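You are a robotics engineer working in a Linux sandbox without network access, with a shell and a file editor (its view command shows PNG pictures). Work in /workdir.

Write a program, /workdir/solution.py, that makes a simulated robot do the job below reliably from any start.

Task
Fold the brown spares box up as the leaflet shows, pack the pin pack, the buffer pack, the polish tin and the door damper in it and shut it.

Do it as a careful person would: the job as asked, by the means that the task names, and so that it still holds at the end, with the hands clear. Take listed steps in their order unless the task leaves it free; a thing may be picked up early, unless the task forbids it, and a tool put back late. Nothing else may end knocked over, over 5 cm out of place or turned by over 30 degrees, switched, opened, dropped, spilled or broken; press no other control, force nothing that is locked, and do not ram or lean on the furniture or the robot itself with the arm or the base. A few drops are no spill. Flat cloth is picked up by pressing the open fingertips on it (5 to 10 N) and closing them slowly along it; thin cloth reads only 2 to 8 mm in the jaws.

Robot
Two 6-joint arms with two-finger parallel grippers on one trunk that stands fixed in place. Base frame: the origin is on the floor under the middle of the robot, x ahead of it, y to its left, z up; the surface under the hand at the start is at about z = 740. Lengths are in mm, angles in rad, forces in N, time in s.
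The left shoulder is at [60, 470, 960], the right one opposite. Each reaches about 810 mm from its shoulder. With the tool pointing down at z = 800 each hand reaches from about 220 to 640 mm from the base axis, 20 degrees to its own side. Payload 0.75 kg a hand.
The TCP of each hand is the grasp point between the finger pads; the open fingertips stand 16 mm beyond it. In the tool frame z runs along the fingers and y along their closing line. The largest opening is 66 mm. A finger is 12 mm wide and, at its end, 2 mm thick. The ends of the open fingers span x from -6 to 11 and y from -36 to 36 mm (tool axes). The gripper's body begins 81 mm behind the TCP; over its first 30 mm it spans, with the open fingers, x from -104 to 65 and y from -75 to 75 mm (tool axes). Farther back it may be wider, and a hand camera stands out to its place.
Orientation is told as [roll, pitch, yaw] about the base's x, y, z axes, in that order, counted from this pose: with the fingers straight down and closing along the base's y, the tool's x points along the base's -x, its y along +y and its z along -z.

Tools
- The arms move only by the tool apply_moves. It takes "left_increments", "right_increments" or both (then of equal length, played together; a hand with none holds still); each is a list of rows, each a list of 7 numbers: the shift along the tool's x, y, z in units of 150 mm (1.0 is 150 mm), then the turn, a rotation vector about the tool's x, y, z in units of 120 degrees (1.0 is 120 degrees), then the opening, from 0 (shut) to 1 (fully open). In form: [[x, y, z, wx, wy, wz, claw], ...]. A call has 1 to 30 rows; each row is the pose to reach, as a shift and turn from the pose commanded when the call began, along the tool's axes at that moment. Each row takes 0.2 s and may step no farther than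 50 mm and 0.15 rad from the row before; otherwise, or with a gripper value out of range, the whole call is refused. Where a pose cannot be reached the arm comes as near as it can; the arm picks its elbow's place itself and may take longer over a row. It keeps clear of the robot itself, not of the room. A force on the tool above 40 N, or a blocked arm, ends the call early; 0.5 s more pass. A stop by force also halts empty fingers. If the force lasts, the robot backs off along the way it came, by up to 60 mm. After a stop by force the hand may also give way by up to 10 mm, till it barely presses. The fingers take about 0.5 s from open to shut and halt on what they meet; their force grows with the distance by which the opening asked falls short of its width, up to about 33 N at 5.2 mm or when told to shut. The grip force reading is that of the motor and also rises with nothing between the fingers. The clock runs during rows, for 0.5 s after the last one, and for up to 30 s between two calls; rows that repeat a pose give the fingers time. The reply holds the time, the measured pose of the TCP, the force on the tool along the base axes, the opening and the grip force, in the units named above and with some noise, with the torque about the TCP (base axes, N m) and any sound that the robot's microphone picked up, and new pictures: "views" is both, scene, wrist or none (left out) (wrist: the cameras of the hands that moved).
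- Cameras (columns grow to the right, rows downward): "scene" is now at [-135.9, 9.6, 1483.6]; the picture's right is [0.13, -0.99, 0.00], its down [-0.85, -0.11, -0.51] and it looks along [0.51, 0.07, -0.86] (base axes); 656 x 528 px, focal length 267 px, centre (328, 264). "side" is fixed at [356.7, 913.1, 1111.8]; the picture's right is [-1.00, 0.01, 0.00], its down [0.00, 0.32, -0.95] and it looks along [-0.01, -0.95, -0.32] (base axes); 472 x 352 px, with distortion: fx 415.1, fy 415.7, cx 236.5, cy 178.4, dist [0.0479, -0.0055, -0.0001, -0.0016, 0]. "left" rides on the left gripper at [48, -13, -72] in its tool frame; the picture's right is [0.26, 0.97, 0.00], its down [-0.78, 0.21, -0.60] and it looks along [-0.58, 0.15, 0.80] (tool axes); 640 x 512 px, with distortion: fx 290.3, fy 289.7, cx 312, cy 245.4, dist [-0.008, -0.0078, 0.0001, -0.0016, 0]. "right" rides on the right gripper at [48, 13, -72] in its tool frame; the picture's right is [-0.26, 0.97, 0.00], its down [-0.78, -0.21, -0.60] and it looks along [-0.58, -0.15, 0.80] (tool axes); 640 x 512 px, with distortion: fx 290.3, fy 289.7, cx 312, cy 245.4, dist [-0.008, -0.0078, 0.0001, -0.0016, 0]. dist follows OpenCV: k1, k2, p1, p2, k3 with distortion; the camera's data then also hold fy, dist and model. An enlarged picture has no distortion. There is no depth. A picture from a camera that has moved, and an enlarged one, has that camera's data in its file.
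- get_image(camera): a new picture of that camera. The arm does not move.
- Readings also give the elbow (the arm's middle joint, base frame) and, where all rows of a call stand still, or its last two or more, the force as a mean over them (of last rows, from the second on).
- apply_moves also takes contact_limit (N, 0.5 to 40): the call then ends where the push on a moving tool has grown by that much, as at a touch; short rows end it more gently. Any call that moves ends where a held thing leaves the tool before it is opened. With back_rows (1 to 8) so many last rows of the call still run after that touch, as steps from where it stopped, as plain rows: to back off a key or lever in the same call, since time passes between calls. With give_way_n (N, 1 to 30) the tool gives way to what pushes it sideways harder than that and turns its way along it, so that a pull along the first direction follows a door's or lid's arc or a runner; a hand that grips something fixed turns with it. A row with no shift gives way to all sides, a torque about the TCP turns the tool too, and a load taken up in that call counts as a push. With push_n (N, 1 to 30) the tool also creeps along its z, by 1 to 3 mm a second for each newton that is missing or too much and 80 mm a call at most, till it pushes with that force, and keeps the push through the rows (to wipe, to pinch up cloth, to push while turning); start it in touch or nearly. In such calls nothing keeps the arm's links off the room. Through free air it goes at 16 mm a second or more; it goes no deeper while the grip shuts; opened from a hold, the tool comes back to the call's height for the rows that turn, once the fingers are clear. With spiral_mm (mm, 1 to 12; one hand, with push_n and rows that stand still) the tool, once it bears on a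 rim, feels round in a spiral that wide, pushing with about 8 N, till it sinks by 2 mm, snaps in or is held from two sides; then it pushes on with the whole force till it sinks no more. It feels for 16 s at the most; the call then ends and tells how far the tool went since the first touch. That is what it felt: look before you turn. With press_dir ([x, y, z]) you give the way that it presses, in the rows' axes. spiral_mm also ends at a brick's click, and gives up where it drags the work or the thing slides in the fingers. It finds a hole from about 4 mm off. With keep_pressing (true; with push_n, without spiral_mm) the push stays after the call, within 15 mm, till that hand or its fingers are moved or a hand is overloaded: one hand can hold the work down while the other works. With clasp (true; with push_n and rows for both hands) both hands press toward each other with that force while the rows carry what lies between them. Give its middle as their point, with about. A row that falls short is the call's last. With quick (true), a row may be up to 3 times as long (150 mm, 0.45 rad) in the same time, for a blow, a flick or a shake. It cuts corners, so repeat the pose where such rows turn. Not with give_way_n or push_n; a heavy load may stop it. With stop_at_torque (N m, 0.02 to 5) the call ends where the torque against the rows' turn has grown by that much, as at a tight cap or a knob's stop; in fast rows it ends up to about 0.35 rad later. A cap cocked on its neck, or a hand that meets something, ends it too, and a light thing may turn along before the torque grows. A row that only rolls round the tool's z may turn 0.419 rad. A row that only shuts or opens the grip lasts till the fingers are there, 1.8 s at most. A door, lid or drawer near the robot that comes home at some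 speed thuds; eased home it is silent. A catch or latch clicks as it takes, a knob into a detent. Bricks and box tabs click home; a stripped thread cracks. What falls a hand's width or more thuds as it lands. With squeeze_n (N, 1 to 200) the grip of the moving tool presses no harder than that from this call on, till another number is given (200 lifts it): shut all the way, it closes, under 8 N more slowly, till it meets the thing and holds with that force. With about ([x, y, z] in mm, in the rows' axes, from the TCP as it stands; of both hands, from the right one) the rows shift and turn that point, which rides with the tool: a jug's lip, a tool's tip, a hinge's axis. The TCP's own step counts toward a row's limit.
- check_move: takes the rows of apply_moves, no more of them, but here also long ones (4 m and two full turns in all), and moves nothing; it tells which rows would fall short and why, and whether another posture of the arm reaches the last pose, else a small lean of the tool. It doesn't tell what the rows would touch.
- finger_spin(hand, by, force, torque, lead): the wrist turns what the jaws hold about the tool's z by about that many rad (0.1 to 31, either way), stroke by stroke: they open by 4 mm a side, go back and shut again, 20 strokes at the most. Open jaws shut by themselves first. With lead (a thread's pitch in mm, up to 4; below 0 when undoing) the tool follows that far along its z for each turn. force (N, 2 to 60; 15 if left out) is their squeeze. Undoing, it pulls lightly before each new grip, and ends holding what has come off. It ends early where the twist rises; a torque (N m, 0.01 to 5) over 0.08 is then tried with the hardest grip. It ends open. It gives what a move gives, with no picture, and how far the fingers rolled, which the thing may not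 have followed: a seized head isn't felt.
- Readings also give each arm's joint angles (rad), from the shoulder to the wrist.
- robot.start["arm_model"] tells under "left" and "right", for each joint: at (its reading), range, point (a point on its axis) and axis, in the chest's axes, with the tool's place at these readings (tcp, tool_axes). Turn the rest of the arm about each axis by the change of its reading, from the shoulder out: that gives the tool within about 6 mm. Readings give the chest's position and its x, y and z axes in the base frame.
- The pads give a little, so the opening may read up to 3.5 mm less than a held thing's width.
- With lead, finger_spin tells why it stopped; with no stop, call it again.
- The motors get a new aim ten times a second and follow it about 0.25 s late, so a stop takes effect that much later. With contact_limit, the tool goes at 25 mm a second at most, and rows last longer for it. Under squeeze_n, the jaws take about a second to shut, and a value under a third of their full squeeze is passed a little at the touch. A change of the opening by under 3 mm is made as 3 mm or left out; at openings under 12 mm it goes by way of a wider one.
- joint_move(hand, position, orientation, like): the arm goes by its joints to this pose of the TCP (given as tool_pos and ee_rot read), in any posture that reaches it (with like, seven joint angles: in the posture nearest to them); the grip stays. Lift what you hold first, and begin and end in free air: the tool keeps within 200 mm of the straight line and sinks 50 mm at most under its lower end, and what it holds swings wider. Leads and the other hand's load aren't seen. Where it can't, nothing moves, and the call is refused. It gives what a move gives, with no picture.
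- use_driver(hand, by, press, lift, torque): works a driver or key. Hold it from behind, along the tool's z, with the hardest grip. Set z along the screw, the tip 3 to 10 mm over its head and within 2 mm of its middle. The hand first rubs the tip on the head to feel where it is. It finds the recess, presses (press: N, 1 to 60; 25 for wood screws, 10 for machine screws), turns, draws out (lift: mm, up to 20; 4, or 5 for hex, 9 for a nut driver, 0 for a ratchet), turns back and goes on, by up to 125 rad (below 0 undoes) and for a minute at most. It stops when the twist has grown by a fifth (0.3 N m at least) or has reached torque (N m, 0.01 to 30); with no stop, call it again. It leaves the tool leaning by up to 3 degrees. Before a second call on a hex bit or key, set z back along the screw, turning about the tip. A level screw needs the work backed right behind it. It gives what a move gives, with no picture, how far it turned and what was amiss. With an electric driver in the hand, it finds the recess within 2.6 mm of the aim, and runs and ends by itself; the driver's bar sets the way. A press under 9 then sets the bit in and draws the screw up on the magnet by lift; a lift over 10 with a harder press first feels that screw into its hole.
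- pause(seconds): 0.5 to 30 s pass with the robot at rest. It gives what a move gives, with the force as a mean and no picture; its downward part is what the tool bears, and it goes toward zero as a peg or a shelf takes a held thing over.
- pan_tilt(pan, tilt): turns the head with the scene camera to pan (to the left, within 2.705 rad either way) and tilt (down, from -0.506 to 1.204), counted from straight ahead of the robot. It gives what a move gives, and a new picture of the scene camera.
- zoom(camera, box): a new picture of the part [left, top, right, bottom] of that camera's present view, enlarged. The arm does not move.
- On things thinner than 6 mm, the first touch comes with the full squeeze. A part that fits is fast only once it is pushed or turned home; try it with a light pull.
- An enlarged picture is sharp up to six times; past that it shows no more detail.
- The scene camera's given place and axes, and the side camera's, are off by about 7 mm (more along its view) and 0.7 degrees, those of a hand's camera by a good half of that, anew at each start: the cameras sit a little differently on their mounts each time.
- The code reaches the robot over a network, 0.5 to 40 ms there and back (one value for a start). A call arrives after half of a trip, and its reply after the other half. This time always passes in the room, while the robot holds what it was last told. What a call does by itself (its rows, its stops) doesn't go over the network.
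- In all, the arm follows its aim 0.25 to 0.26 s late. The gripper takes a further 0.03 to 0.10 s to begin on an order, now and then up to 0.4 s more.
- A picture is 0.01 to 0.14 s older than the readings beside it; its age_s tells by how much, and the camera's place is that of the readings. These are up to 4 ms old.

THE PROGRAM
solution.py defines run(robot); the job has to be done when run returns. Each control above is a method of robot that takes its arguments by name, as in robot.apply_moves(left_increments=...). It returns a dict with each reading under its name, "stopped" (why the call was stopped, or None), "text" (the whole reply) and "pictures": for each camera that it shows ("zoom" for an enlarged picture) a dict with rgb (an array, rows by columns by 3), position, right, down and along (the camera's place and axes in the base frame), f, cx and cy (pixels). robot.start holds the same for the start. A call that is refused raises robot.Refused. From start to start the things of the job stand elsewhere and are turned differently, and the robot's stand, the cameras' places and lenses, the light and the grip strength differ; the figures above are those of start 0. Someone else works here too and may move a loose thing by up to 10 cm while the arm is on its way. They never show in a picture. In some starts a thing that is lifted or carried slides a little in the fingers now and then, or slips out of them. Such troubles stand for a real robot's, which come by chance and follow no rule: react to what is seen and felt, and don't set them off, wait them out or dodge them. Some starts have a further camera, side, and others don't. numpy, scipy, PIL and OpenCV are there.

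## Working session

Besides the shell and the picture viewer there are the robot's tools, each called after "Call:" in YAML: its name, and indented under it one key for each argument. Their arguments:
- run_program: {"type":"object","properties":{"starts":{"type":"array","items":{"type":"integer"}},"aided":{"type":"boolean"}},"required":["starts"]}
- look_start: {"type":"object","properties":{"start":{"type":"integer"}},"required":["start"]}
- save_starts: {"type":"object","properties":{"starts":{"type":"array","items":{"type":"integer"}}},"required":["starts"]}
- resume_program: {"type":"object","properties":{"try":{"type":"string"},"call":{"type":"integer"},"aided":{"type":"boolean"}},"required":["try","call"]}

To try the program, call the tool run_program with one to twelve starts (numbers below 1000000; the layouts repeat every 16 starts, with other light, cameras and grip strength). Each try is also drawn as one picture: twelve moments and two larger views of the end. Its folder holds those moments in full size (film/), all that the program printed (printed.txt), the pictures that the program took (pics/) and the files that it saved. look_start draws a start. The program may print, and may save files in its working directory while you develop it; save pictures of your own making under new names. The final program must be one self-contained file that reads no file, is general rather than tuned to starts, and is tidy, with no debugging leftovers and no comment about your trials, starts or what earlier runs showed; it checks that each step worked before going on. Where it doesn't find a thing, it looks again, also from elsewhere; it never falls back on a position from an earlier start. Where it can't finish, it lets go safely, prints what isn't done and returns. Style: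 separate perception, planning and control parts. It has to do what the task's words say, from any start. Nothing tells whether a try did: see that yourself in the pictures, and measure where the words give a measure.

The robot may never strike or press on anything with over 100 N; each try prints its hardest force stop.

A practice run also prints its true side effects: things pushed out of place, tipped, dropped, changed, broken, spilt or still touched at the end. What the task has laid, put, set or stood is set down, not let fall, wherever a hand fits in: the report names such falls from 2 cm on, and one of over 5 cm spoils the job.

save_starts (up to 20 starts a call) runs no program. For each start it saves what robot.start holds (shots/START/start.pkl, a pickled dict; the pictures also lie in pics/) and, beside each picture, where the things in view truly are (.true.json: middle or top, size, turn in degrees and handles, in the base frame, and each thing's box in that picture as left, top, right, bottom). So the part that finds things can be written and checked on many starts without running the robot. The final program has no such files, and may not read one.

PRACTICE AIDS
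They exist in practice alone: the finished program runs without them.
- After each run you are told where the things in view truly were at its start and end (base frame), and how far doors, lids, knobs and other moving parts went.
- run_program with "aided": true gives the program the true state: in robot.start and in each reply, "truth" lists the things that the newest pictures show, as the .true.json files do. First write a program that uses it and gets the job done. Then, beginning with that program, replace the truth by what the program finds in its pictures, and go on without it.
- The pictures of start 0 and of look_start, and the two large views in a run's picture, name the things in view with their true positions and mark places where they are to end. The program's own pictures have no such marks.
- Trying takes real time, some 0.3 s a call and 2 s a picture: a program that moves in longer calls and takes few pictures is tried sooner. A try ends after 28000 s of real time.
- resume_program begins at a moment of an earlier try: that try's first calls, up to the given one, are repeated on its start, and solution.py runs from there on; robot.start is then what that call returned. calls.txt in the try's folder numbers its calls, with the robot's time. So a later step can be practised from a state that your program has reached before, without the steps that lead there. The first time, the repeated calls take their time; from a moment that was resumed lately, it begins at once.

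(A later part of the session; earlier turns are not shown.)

```bash
cd /workdir; cat src/a_model.py; cat src/b_sight.py; cat /tmp/c.py
```

```text
"""Folds a mailer box as its leaflet shows, packs four things in it and shuts it.

Parts: geometry and the model of the box, perception, control, planning, and the steps of the job.
Lengths are in mm and forces in N; hinge angles, yaws and leans are in degrees.
"""
from collections import namedtuple
from copy import copy

import cv2
import numpy as np
from scipy import ndimage
from scipy.optimize import least_squares
from scipy.spatial.transform import Rotation

# ---------------------------------------------------------------- geometry

X, Y, Z = np.eye(3)
ZERO = np.zeros(3)
TABLE = 740.0


class Trouble(Exception):
    """A step cannot go on as planned."""


def vec(*values):
    return np.array(values, float)


def norm(v):
    return float(np.linalg.norm(v))


def unit(v):
    return np.asarray(v, float) / norm(v)


def level(v):
    return unit(vec(v[0], v[1], 0))


def cross(a, b):
    return vec(a[1] * b[2] - a[2] * b[1], a[2] * b[0] - a[0] * b[2], a[0] * b[1] - a[1] * b[0])


def tan(degrees):
    return np.tan(np.radians(degrees))


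def polar(radius, degrees):
    return radius * vec(np.cos(np.radians(degrees)), np.sin(np.radians(degrees)))


def wrap(degrees):
    return (degrees + 180) % 360 - 180


def spin(axis, radians):
    x, y, z = axis
    c, s = np.cos(radians), np.sin(radians)
    k = 1 - c
    return np.array([[c + x * x * k, x * y * k - z * s, x * z * k + y * s],
                     [y * x * k + z * s, c + y * y * k, y * z * k - x * s],
                     [z * x * k - y * s, z * y * k + x * s, c + z * z * k]])


def turn(axis, degrees):
    return spin(axis, np.radians(degrees))


def to_vector(R):
    return Rotation.from_matrix(R).as_rotvec()


def to_matrix(w):
    return spin(unit(w), norm(w)) if np.any(w) else np.eye(3)


def squared_up(R):
    return Rotation.from_matrix(R).as_matrix()


def frame(pointing, closing):
    """Axes of a tool whose fingers point one way and close as nearly as they can along another."""
    z = unit(pointing)
    y = unit(closing - (closing @ z) * z)
    return np.array([cross(y, z), y, z]).T


# ---------------------------------------------------------------- the box and its contents

CARD = 2.7
SIGN = {"near": 1, "far": -1}
Panel = namedtuple("Panel", "parent hinge outward outline")


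def die_cut():
    """The panels of the flat blank; u runs to the near side, v from the base to the lid."""
    def mirrored(half):
        return half + [(-u, v) for u, v in reversed(half)]

    panels = {
        "base": (None, (0, 0), (0, 1), mirrored([(96.5, -81.5), (96.5, 81.6)])),
        "front wall": ("base", (0, -81.5), (0, -1), mirrored([(97.5, -132.6), (97.5, -81.5)])),
        "wall top": ("front wall", (0, -132.6), (0, -1), mirrored([(93.5, -139.2), (93.5, -132.6)])),
        "inner wall": ("wall top", (0, -139.2), (0, -1), mirrored([(90.5, -188.5), (93.5, -139.2)])),
        "back wall": ("base", (0, 81.6), (0, 1), mirrored([(96.3, 81.6), (96.3, 132.6)])),
        "lid": ("back wall", (0, 132.6), (0, 1), mirrored([(92.3, 132.6), (92.3, 285.4)])),
        "flap": ("lid", (0, 285.4), (0, 1), mirrored([(87.5, 285.4), (76, 328)]))}
    wall = [(96.5, -78.2), (147.4, -78.2), (147.4, 78.2), (96.5, 78.2)]
    ear = [(99.6, 78.2), (145.6, 78.2), (145.6, 118.3), (135.6, 137.3), (99.6, 137.3)]
    wing = [(92.3, 138.8), (99.8, 140.4), (108.7, 146), (117.8, 155.8), (126.7, 169.2), (135, 186.2),
            (135, 263), (92.3, 279)]
    tab = [(35.5, -188.5), (37.5, -191.5), (68.5, -191.5), (70.5, -188.5)]
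    for side, s in SIGN.items():
        panels[side + " side"] = "base", (96.5 * s, 0), (s, 0), np.multiply(wall, (s, 1))
        panels[side + " front ear"] = side + " side", (122 * s, -78.2), (0, -1), np.multiply(ear, (s, -1))
        panels[side + " back ear"] = side + " side", (122 * s, 78.2), (0, 1), np.multiply(ear, (s, 1))
        panels[side + " wing"] = "lid", (92.3 * s, 225), (s, 0), np.multiply(wing, (s, 1))
        panels[side + " tab"] = "inner wall", (53 * s, -188.5), (0, -1), np.multiply(tab, (s, 1))
    return {name: Panel(parent, vec(*hinge, 0), vec(*outward, 0),
                        cv2.convexHull(np.float32(outline))[:, 0].astype(float))
            for name, (parent, hinge, outward, outline) in panels.items()}


def rim(outline, heights, spacing=4.0):
    """Points along a polygon at each of the heights, and its direction there."""
    rows = []
    for a, b in zip(outline, np.roll(outline, -1, 0)):
        count = max(1, round(norm(b - a) / spacing))
        rows += [(*(a + (b - a) * (i + 0.5) / count), z, *unit(b - a), 0) for i in range(count) for z in heights]
    return np.array(rows)[:, :3], np.array(rows)[:, 3:]


PANELS = die_cut()
RIMS = {name: rim(panel.outline, (-CARD / 2, CARD / 2)) for name, panel in PANELS.items()}


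def carried_by(name):
    """A panel and all those that move with it."""
    return [name] + [part for other, panel in PANELS.items() if panel.parent == name for part in carried_by(other)]


class Box:
    """The pose of the base and the angle of each hinge."""

    def __init__(self, p, R, angles=None):
        self.p, self.R = p, R
        self.U, self.V = R[:, 0], R[:, 1]
        self.yaw = np.degrees(np.arctan2(R[1, 0], R[0, 0]))
        self.angles = {name: 0.0 for name in PANELS} | (angles or {})
        self.frames = {None: (R, p)}
        for name, panel in PANELS.items():
            Q, t = self.frames[panel.parent]
            fold = turn(cross(panel.outward, Z), self.angles[name])
            self.frames[name] = Q @ fold, t + Q @ (panel.hinge - fold @ panel.hinge)

    def placed(self, x, y, yaw):
        return Box(vec(x, y, TABLE + CARD / 2), turn(Z, yaw), self.angles)

    def folded(self, angles):
        return Box(self.p, self.R, self.angles | angles)

    def nudged(self, change, hinges):
        """Shifted and turned by the first six numbers, with the hinges bent by the others."""
        angles = {name: self.angles[name] + by for name, by in zip(hinges, change[6:])}
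        return Box(self.p + change[:3], to_matrix(np.radians(change[3:6])) @ self.R, self.angles | angles)

    def at(self, u, v, z=0.0):
        """A point in the axes of the base, with z counted from its underside."""
        return self.p + self.R @ vec(u, v, z - CARD / 2)

    def on(self, name, u, v, off=0.0):
        """Where a point of the flat blank is now, off the middle of the card towards its inner face."""
        Q, t = self.frames[name]
        return Q @ vec(u, v, off) + t

    def local(self, p):
        return self.R.T @ (p - self.p) + Z * CARD / 2

    def corners(self, name):
        return np.array([self.on(name, u, v) for u, v in PANELS[name].outline])

    def edges(self, names=PANELS):
        points = [RIMS[name][0] @ self.frames[name][0].T + self.frames[name][1] for name in names]
        return np.vstack(points), np.vstack([RIMS[name][1] @ self.frames[name][0].T for name in names])

    def first_hit(self, eye, targets):
        """Where each ray first meets the card, as a share of the way to its target."""
        nearest = np.full(len(targets), np.inf)
        for name, panel in PANELS.items():
            Q, t = self.frames[name]
            start, rays = (eye - t) @ Q, (targets - eye) @ Q
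            sides = np.roll(panel.outline, -1, 0) - panel.outline
            inward = np.c_[-sides[:, 1], sides[:, 0]]
            bounds = np.sum(inward * panel.outline, 1)
            for z in (-CARD / 2, CARD / 2):
                share = (z - start[2]) / (rays[:, 2] + 1e-9)
                inside = ((start[:2] + rays[:, :2] * share[:, None]) @ inward.T >= bounds - 0.01).all(1)
                nearest = np.where(inside & (share > 0), np.minimum(nearest, share), nearest)
        return nearest


FLAT = Box(ZERO, np.eye(3))

# The size of each thing's body, and its place in the box: u, v and the turn of its long side from v.
Kind = namedtuple("Kind", "length width height colour place")
THINGS = {"pin pack": Kind(62, 40, 20, "blue", (-37, -22, 0)),
          "buffer pack": Kind(55, 36, 18, "green", (37, -24, 0)),
          "polish tin": Kind(47, 47, 19, "red", (-37, 40, 0)),
          "door damper": Kind(52, 20, 17, "white", (35, 36, 90))}
Thing = namedtuple("Thing", "p yaw")


# ---------------------------------------------------------------- perception

class Picture:
    """A picture with its camera; the camera's place can be given in place of the one it came with."""

    def __init__(self, data, place=None):
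        self.rgb = data["rgb"].astype(np.float32)
        self.p, self.R = place or (vec(*data["position"]),
                                   squared_up(np.array([data["right"], data["down"], data["along"]]).T))
        self.f = vec(data["f"], data.get("fy", data["f"]))
        self.centre = vec(data["cx"], data["cy"])
        self.dist = data.get("dist", (0, 0, 0, 0))
        self.brown, self.robot = self.layers()

    def layers(self):
        """How much each pixel has of the card's colour, and where the black robot is."""
        red, green, blue = cv2.split(cv2.GaussianBlur(self.rgb, (0, 0), 0.7))
        brown = (red - blue) / (red + blue + 30)
        bright = np.percentile(red, 90)
        dark = (np.maximum(red, blue) < 0.45 * bright) & (brown < 0.16)
        robot = cv2.dilate(cv2.morphologyEx(np.uint8(dark), cv2.MORPH_OPEN, np.ones((9, 9))), np.ones((9, 9)))
        return np.where(robot, np.nan, brown), robot

    def project(self, points):
        c = (np.asarray(points) - self.p) @ self.R
        x, y = (c[..., i] / np.maximum(c[..., 2], 1) for i in (0, 1))
        k1, k2, p1, p2 = self.dist[:4]
        r2 = np.minimum(x * x + y * y, 3)
        k = 1 + k1 * r2 + k2 * r2 * r2
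        return np.stack([x * k + 2 * p1 * x * y + p2 * (r2 + 2 * x * x),
                         y * k + p1 * (r2 + 2 * y * y) + 2 * p2 * x * y], -1) * self.f + self.centre

    def sample(self, layer, pixels):
        pixels = np.float32(np.clip(pixels - 0.5, -9, 9999))
        return cv2.remap(layer, pixels[..., 0], pixels[..., 1], cv2.INTER_LINEAR,
                         borderMode=cv2.BORDER_CONSTANT, borderValue=[np.nan] * 3)

    def normals(self, points, directions):
        """The pixels of points on an edge, and the edge's normal in the picture."""
        pixels = self.project(points)
        along = self.project(points + directions * 0.1) - pixels
        return pixels, along[:, ::-1] * (1, -1) / (np.linalg.norm(along, axis=1, keepdims=True) + 1e-9)


def outline(picture, box):
    """The edge points that stand against the background, and their outward steps of one pixel."""
    points, directions = box.edges()
    rays = points - picture.p
    steps = np.cross(directions, rays)
    steps *= (rays @ picture.R[:, 2] / picture.f[0] / (np.linalg.norm(steps, axis=1) + 1e-9))[:, None]
    free = [np.isinf(box.first_hit(picture.p, points + steps * k)) for k in (0.2, -0.2)]
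    index = np.flatnonzero((free[0] != free[1]) & (rays @ picture.R[:, 2] > 30))
    return index, directions[index], (steps * np.where(free[0], 1, -1)[:, None])[index]


def find_outline(picture, box, reach):
    """Seeks the card's outline across the expected one: which points, their normals, and where along them."""
    index, directions, steps = outline(picture, box)
    points = box.edges()[0][index]
    pixels, normals = picture.normals(points, directions)
    normals *= np.sign(np.sum(normals * (picture.project(points + steps) - pixels), 1))[:, None]
    offsets = np.arange(-reach - 2, reach + 2.01, 0.5)
    profiles = picture.sample(picture.brown, pixels[:, None] + normals[:, None] * offsets[:, None])
    falls, offsets = np.nan_to_num(profiles[:, :-4] - profiles[:, 4:]), offsets[2:-2]
    best = np.argmax(falls[:, 1:-1] * (1 - 0.3 * np.abs(offsets[1:-1]) / reach), 1) + 1
    before, peak, after = (falls[np.arange(len(best)), best + k] for k in (-1, 0, 1))
    offset = offsets[best] + 0.25 * np.clip((before - after) / np.minimum(before - 2 * peak + after, -1e-6), -2, 2)
    seen = np.isfinite(picture.sample(picture.brown, pixels[:, None]))[:, 0]
    for k in (3, max(reach, 5)):
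        seen &= np.isinf(box.first_hit(picture.p, points + steps * k))
    found = seen & (peak > 0.05) & (before > 0) & (after > 0)
    return index[found], normals[found], (np.sum(pixels * normals, 1) + offset)[found], seen.sum()


def align(picture, box, freedom, reaches, hinges=()):
    """Moves and bends the model onto the card's outline; also tells how many points fit, and what share."""
    sigma = vec(*freedom, *[10] * len(hinges))
    for reach in reaches:
        index, normals, goals, seen = find_outline(picture, box, reach)

        def across(change):
            return np.sum(picture.project(box.nudged(change, hinges).edges()[0][index]) * normals, 1)

        now = across(np.zeros(len(sigma)))
        J = np.array([across(probe * 0.01) - now for probe in np.eye(len(sigma))]).T * 100
        change = np.zeros(len(sigma))
        for power in (1, 2, 2, 2):
            weights = (1 + ((goals - now - J @ change) * 4 / reach) ** 2) ** -power
            change = np.linalg.solve(J.T @ (J * weights[:, None]) + np.diag(reach ** 2 / sigma ** 2),
                                     J.T @ (weights * (goals - now)))
        fitting = np.sum(np.abs(goals - now - J @ change) < 2)
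        box = box.nudged(change, hinges)
    return box, fitting, fitting / max(seen, 1)


ON_TABLE = (20, 20, 1e-3, 1e-3, 1e-3, 6)
IN_SPACE = (30, 30, 30, 6, 6, 6)


class Plan:
    """The table from above, as a grid of cells."""

    CELL = 4.0
    XS, YS = np.arange(0, 860, CELL), np.arange(-760, 640, CELL)
    POINTS = np.stack(np.broadcast_arrays(XS[:, None], YS[None, :], TABLE), -1)

    @classmethod
    def view(cls, picture, layer, height=0):
        return picture.sample(layer, picture.project(cls.POINTS + Z * height))

    @classmethod
    def cell(cls, p):
        return tuple(int(np.clip(round((at - axis[0]) / cls.CELL), 0, len(axis) - 1))
                     for at, axis in zip(p, (cls.XS, cls.YS)))

    @classmethod
    def cover(cls, polygons):
        cells = np.zeros(cls.POINTS.shape[:2], np.uint8)
        for polygon in polygons:
            corners = (np.array(polygon)[:, 1::-1] - (cls.YS[0], cls.XS[0])) / cls.CELL
            cv2.fillPoly(cells, [np.int32(np.round(corners))], 1)
        return cells > 0

    @classmethod
    def distance(cls, cells):
        """From each cell to the nearest of these."""
        return ndimage.distance_transform_edt(~cells) * cls.CELL


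def search_box(picture, box, yaws):
    """The place at which the model's shape best covers what is brown."""
    brown = np.nan_to_num(np.clip((Plan.view(picture, picture.brown) - 0.15) * 12, -1, 1))
    padded, (i, j), half = np.pad(brown, 100), Plan.cell(box.p), 100
    best = None
    for yaw in yaws:
        model = box.placed(Plan.XS[i], Plan.YS[j], yaw)
        shapes = [model.corners(name) - picture.p for name in PANELS]
        cover = Plan.cover([picture.p + shape * (TABLE - picture.p[2]) / shape[:, 2:] for shape in shapes])
        pattern = np.float32(2.0 * cover - cv2.dilate(np.uint8(cover), np.ones((13, 13))))
        pattern = np.pad(pattern, half)[i:i + 2 * half + 1, j:j + 2 * half + 1]
        _, score, _, (column, row) = cv2.minMaxLoc(cv2.matchTemplate(padded, pattern, cv2.TM_CCORR))
        if best is None or score > best[0]:
            best = score, Plan.XS[row], Plan.YS[column], yaw
    return box.placed(*best[1:])


def camera_place(picture, box, reaches):
    """Where the camera must be for the flat blank to lie as given, or None."""
    seen, fitting, share = align(picture, box, IN_SPACE, reaches)
    if fitting < 70 or share < 0.7:
        return None
    back = box.R @ seen.R.T
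    return box.p + back @ (picture.p - seen.p), back @ picture.R


def calibrate(views, blank):
    """The joints' offsets and the blank's true pose, from views of it by the hands' cameras."""
    def camera(view, x):
        arm, q, picture = view
        own = x[3:15] if arm.name == "left" else x[15:]
        (p0, R0), (p1, R1) = arm.chain.pose(q), arm.chain.pose(q + own[:6])
        return p1 + R1 @ (R0.T @ (picture.p - p0) + own[6:9]), R1 @ R0.T @ picture.R @ to_matrix(own[9:])

    def misfit(x):
        box = blank.placed(*(vec(*blank.p[:2], blank.yaw) + x[:3]))
        errors = [x / spread]
        for view, (p, R) in measured:
            (p1, R1), p2, R2 = camera(view, x), box.p + box.R @ p, box.R @ R
            errors += [(p1 - p2 + (R1 - R2) @ (100 * Z)) / 0.8, to_vector(R1 @ R2.T) / 0.003]
        return np.concatenate(errors)

    spread = vec(12, 12, 1, *([0.04] * 6 + [4] * 3 + [0.007] * 3) * 2)
    x = np.zeros(27)
    for reaches in ((45, 32, 22, 14, 9, 6, 4, 3), (16, 10, 6, 4, 3, 3)):
        box, measured = blank.placed(*(vec(*blank.p[:2], blank.yaw) + x[:3])), []
        for view in views:
            picture = copy(view[2])
            picture.p, picture.R = camera(view, x)
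            place = camera_place(picture, box, reaches)
            if place:
                measured.append((view, (box.R.T @ (place[0] - box.p), box.R.T @ place[1])))
        fit = least_squares(misfit, x, x_scale=spread, loss="soft_l1", f_scale=2)
        x = fit.x
    counts = [sum(view[0].name == name for view, _ in measured) for name in ("left", "right")]
    if min(counts) < 4 or np.median(np.abs(fit.fun[27:])) > 1.5:
        raise Trouble("the hands' cameras do not agree on where the blank lies")
    calibrate.info = counts, fit.fun[27:].reshape(-1, 6), x
    return x[3:9], x[15:21], blank.placed(*(vec(*blank.p[:2], blank.yaw) + x[:3]))
import sys,time,pickle; sys.path.insert(0,'/workdir/dev')
import core
exec(open('/workdir/src/a_model.py').read()+open('/workdir/src/b_sight.py').read())
np.set_printoptions(precision=1,suppress=True,linewidth=200)
tiles=[]
for s in (8,12,14,3,1,11):
    d=pickle.load(open(f'/workdir/runs/045_start{s}/data.pkl','rb')); t0=time.time()
    arms={n:core.Arm(d['start'],n) for n in ('left','right')}
    T=Picture(d['table']); b=search_box(T,FLAT.placed(400,-60,180),range(0,360,4)); t1=time.time()
    b,n,sh=align(T,b,ON_TABLE,(12,8,5,4,3)); P=Picture(d['blank']); b2,n2,sh2=align(P,b,ON_TABLE,(8,5,4,3))
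    tr=d['truth']['brown spares box']
    print(s,'table',b.p[:2],round(b.yaw,1),n,round(sh,2),'blank',b2.p[:2],n2,round(sh2,2))
    l,r,box=calibrate([(arms[n],q,Picture(p)) for n,q,p,*_ in d['views']],b2); c,res,x=calibrate.info
    place=camera_place(P,box,(25,16,10,6,4,3,3))
    print('   err',box.p[:2]-tr['centre'][:2],round(wrap(box.yaw-tr['yaw']),1),c,'rms',res.std(0),'L',l*1000,'R',r*1000,'cam',place[0]-P.p,'t %.0f %.0f'%(t1-t0,time.time()-t1))
    arms['left'].offset,arms['right'].offset=l,r
    for n,q,w,z in d['tips']:
        Q=Picture(z,place); p,R=arms[n].chain.pose(q+arms[n].offset)
        for sg in (1,-1):
            c=p+R[:,1]*sg*w/2; u,v=Q.project(c); M=np.float32([[4,0,80-4*(u-.5)],[0,4,80-4*(v-.5)]])
            im=cv2.warpAffine(z['rgb'],M,(160,160),flags=cv2.INTER_CUBIC)
            e=[(Q.project(c+R[:,0]*k)-(u,v))*4+80 for k in (-6,6)]; cv2.line(im,*[tuple(np.int32(np.round(k))) for k in e],(0,255,0),1); cv2.circle(im,(80,80),2,(255,0,0),-1); tiles.append(im)
    pickle.dump((l,r,place,box.p,box.yaw),open(f'/workdir/runs/045_start{s}/cal.pkl','wb'))
print(np.linalg.norm(Q.project(c+Y)-Q.project(c))*4,'px/mm')
cv2.imwrite('/tmp/m.png',np.vstack([np.hstack(tiles[i:i+8]) for i in range(0,len(tiles),8)])[...,::-1])
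```

View /tmp/m.png

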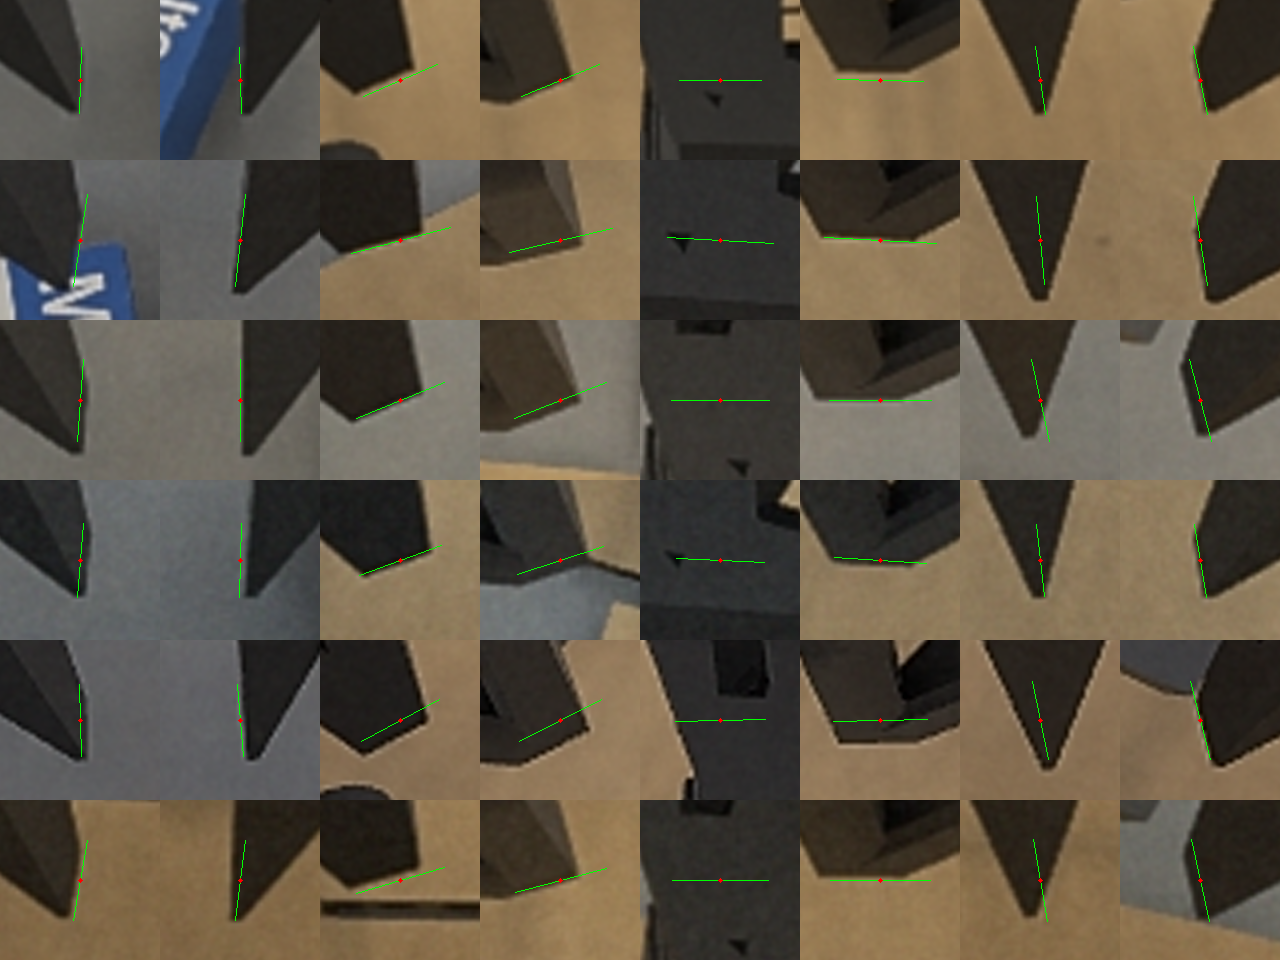

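```bash
cd /workdir; cat dev/core.py
```

```text
from collections import namedtuple

import numpy as np
from scipy.spatial.transform import Rotation

X, Y, Z = np.eye(3)
TABLE = 740.0
OPEN = 66.0
TIP = np.array([2.0, 0.0, 16.0])
SHOULDER = {"left": np.array([60.0, 470.0, 960.0]), "right": np.array([60.0, -470.0, 960.0])}
JOINTS = [0, 1, 3, 4, 5, 6]
STIFFNESS = np.array([160.0, 185.0, 310.0, 70.0, 150.0, 15.0])
DOWN = np.diag([-1.0, 1.0, -1.0])


def vec(*values):
    return np.array(values, float)


def unit(v):
    return np.asarray(v, float) / np.linalg.norm(v)


def level(v):
    return unit(vec(v[0], v[1], 0))


def cross(a, b):
    return np.array([a[1] * b[2] - a[2] * b[1], a[2] * b[0] - a[0] * b[2], a[0] * b[1] - a[1] * b[0]])


def spin(axis, angle):
    x, y, z = axis
    c, s = np.cos(angle), np.sin(angle)
    k = 1 - c
    return np.array([[c + x * x * k, x * y * k - z * s, x * z * k + y * s],
                     [y * x * k + z * s, c + y * y * k, y * z * k - x * s],
                     [z * x * k - y * s, z * y * k + x * s, c + z * z * k]])


def turn(axis, degrees):
    return spin(unit(axis), np.radians(degrees))


def to_vector(R):
    return Rotation.from_matrix(R).as_rotvec()


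def to_matrix(w):
    return Rotation.from_rotvec(w).as_matrix()


def frame(z, y):
    z = unit(z)
    y = unit(y - (y @ z) * z)
    return np.array([cross(y, z), y, z]).T


def tan(degrees):
    return np.tan(np.radians(degrees))


class Chain:
    """Kinematics of one arm, up to the point between the fingertips."""

    def __init__(self, model):
        chest = vec(0, 0, 960)
        self.home = np.array(model["at"])[JOINTS]
        self.limits = np.array(model["range"])[JOINTS]
        self.points = np.array(model["point"])[JOINTS] + chest
        self.axes = np.array([unit(a) for a in np.array(model["axis"])[JOINTS]])
        self.tool = Rotation.from_matrix(np.array(model["tool_axes"]).T).as_matrix()
        self.tip = np.array(model["tcp"]) + chest + self.tool @ TIP

    def links(self, q):
        R, t = np.eye(3), np.zeros(3)
        points, axes = [], []
        for point, axis, angle in zip(self.points, self.axes, q - self.home):
            points.append(R @ point + t)
            axes.append(R @ axis)
            Q = spin(axis, angle)
            t = t + R @ (point - Q @ point)
            R = R @ Q
        return R @ self.tip + t, R @ self.tool, np.array(points), np.array(axes)

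    def pose(self, q):
        return self.links(q)[:2]

    def jacobian(self, q):
        p, R, points, axes = self.links(q)
        return p, R, np.vstack([np.cross(axes, p - points).T, axes.T])

    def solve(self, p, R, seed):
        q = np.array(seed, float)
        weight = vec(1, 1, 1, 200, 200, 200)
        for _ in range(60):
            at, Q, J = self.jacobian(q)
            error = np.r_[p - at, to_vector(R @ Q.T)] * weight
            if np.abs(error).max() < 0.02:
                break
            J = J * weight[:, None]
            step = np.linalg.solve(J.T @ J + 4 * np.eye(6), J.T @ error)
            q += step * min(1, 0.4 / np.abs(step).max())
        return q, np.abs(error).max()

    def slack(self, q):
        """By how much the command must lead each joint to move it down and up its scale."""
        p, R, P, axes = self.links(q)
        masses = [((P[1] + P[2]) / 2, 0.8), ((P[2] + P[3]) / 2, 0.4), ((P[3] + P[4]) / 2, 0.25),
                  (P[5], 0.1), (p + R @ vec(-17, 0, -126), 0.6)]
        load = [sum(axes[j] @ cross(c - P[j], -Z) * m * 0.00981 for c, m in masses[j - 1:]) for j in (1, 2)]
        low = vec(-3, -9 - 5.7 * load[0], -3 - 3.3 * load[1], -2, -6, -5)
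        return low / 1000, vec(3, -3, 0, 4, 5, 4) / 1000


class Blocked(Exception):
    """A move was stopped by force."""


Aim = namedtuple("Aim", "p R w F", defaults=(None, None, None, None))


class Arm:
    """One arm: its readings, its calibration and what it was last told."""

    def __init__(self, start, name):
        self.name = name
        self.shoulder = SHOULDER[name]
        self.chain = Chain(start["arm_model"][name])
        self.offset = np.zeros(6)
        self.read(start)
        self.sent = self.q.copy()
        self.claw = min(OPEN, self.width)
        self.rebase()

    def read(self, reply):
        self.q = np.array(reply[self.name + "_joint angles"])[JOINTS]
        self.force = np.array(reply[self.name + "_wrist_force"])
        self.width = reply[self.name + "_width"]
        self.grip = reply[self.name + "_grip_force"]

    def pose(self):
        return self.chain.pose(self.q + self.offset)

    def finger(self, side):
        p, R = self.pose()
        return p + R[:, 1] * side * self.width / 2

    def rebase(self):
        self.aim = Aim(*self.pose(), self.claw, np.zeros(3))

    def joints(self, p, R, seed):
        q, miss = self.chain.solve(p, R, seed + self.offset)
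        if miss > 1: raise Blocked('out of reach')
        return q - self.offset

    def posture(self, p, R):
        best = None
        for roll in (0, 2, -2):
            q, miss = self.chain.solve(p, R, vec(0.7, 0.33, 1.72, 0, 0.89, roll))
            q[5] = (q[5] + np.pi) % (2 * np.pi) - np.pi
            cost = miss + abs(q[3]) + 10 * (q[2] < 0)
            if best is None or cost < best[0]:
                best = cost, q - self.offset
        return best[1]

    def strain(self, q, F):
        return self.chain.jacobian(q + self.offset)[2][:3].T @ F / 1000 / STIFFNESS

    def plan(self, aims, step, swing):
        """Joint commands and openings that lead through the aims in spite of friction."""
        last, rows = self.aim, []
        q = self.joints(last.p, last.R, self.q)
        reached = q.copy() if last.F.any() else self.q.copy()
        base = self.sent - self.strain(q, last.F)
        for aim in aims:
            aim = Aim(*[old if new is None else new for old, new in zip(last, aim)])
            w = to_vector(last.R.T @ aim.R)
            n = int(np.ceil(max(np.linalg.norm(aim.p - last.p) / step, np.linalg.norm(w) / swing,
                                np.linalg.norm(aim.F - last.F) / 5, 0.01)))
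            for f in np.arange(1, n + 1) / n:
                q = self.joints(last.p + f * (aim.p - last.p), last.R @ to_matrix(f * w), q)
                change = q - reached
                moves = np.abs(change) > vec(1, 1, 1.5, 3, 3, 4) / 1000
                low, high = self.chain.slack(q)
                new = np.where(moves, q + np.where(change > 0, high, low), base)
                strain = self.strain(q, last.F + f * (aim.F - last.F))
                if moves[1] and abs(new[1] - base[1] - change[1]) > 0.015:
                    base[1] = new[1] - change[1]
                    rows.append((base + strain, rows[-1][1] if rows else last.w))
                base, reached = new, np.where(moves, q, reached)
                rows.append((base + strain, last.w + f * (aim.w - last.w)))
            last = aim
        self.aim = last
        return rows

    def route(self, p, R, w=None):
        """Aims along a straight line, with the wrist turning the way its joints allow."""
        first, last = self.joints(self.aim.p, self.aim.R, self.q), self.posture(p, R)
        n = int(np.abs(last - first).max() / 0.25) + 1
        aims = [Aim(self.aim.p + f * (p - self.aim.p), self.chain.pose(first + f * (last - first) + self.offset)[1])
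                for f in np.arange(1, n) / n]
        return aims + [Aim(p, R, w)]


class Hands:
    """Moves both arms."""

    def __init__(self, robot):
        self.robot = robot
        self.left, self.right = (Arm(robot.start, name) for name in ("left", "right"))
        self.last = robot.start

    def take(self, reply):
        self.last = reply
        for arm in (self.left, self.right):
            if arm.name + "_joint angles" in reply:
                arm.read(reply)
        return reply

    def jump(self, arm, p, R):
        q = arm.posture(p, R)
        tip, Q = arm.chain.pose(q)
        self.take(self.robot.joint_move(hand=arm.name, position=(tip - Q @ TIP).tolist(),
                                        orientation=Rotation.from_matrix(Q @ DOWN).as_euler("xyz").tolist(),
                                        like=np.insert(q, 2, 0).tolist()))
        arm.sent = q
        arm.aim = Aim(p, R, arm.claw, np.zeros(3))

    def play(self, scripts, rest=0, **options):
        """Sends joint commands as rows; tells whether they ran through."""
        for arm, rows in scripts.items():
            fine, (q0, w0) = [], (arm.sent, arm.claw)
            for q, w in rows:
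                (p0, R0), (p1, R1) = arm.chain.pose(q0), arm.chain.pose(q)
                n = int(np.ceil(max(np.linalg.norm(p1 - p0) / 43, np.linalg.norm(to_vector(R0.T @ R1)) / 0.14, 0.01)))
                fine += [(q0 + (q - q0) * i / n, w0 + (w - w0) * i / n) for i in range(1, n + 1)]
                q0, w0 = q, w
            scripts[arm] = fine
        count = max(map(len, scripts.values())) + rest
        for first in range(0, count, 30):
            call = {}
            for arm, rows in scripts.items():
                p0, R0 = arm.chain.pose(arm.sent)
                call[arm.name + "_increments"] = table = []
                for i in range(first, min(first + 30, count)):
                    arm.sent, arm.claw = rows[min(i, len(rows) - 1)]
                    p, R = arm.chain.pose(arm.sent)
                    table.append([*(R0.T @ (p - R @ TIP - p0 + R0 @ TIP) / 150).tolist(),
                                  *(to_vector(R0.T @ R) / np.radians(120)).tolist(),
                                  float(np.clip(arm.claw / OPEN, 0, 1))])
            reply = self.take(self.robot.apply_moves(**call, **options))
            if reply["stopped"]:
                print('STOPPED', reply["stopped"])
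                for arm in (self.left, self.right):
                    arm.sent = arm.q.copy()
                    arm.rebase()
                raise Blocked(reply["stopped"])

    def move(self, paths, step=20, swing=0.1, **options):
        return self.play({arm: arm.plan(aims, step, swing) for arm, aims in paths.items()}, **options)

    def travel(self, arm, p, R, w=None):
        self.move({arm: arm.route(p, R, w)}, step=40, swing=0.135)

    def settle(self, *arms, tries=4, within=1.0):
        for _ in range(tries):
            scripts = {}
            for arm in arms:
                if np.linalg.norm(arm.pose()[0] - arm.aim.p) < within:
                    continue
                error = arm.joints(arm.aim.p, arm.aim.R, arm.q) - arm.q
                low, high = arm.chain.slack(arm.q)
                lead = arm.sent - arm.q
                lead = np.where(error > 0, np.maximum(high, lead), np.minimum(low, lead))
                moves = np.abs(error) > vec(1, 1, 1.5, 3, 3, 6) / 1000
                scripts[arm] = [(np.where(moves, arm.q + lead + error, arm.sent), arm.claw)]
            if not scripts:
                break
            self.play(scripts)

    def bear(self, arm, F, tries=4, within=3.0):
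        """Makes a fingertip that rests on something push with the force F."""
        for _ in range(tries):
            error = F + arm.force
            if abs(error[2]) < within and np.linalg.norm(error[:2]) < 2 * within:
                break
            error = error * vec(0.6, 0.6, 0.9)
            error *= min(1, 12 / np.linalg.norm(error))
            self.play({arm: [(arm.sent + arm.strain(arm.q, error), arm.claw)]}, rest=2)
        arm.aim = arm.aim._replace(p=arm.pose()[0], F=F)
```

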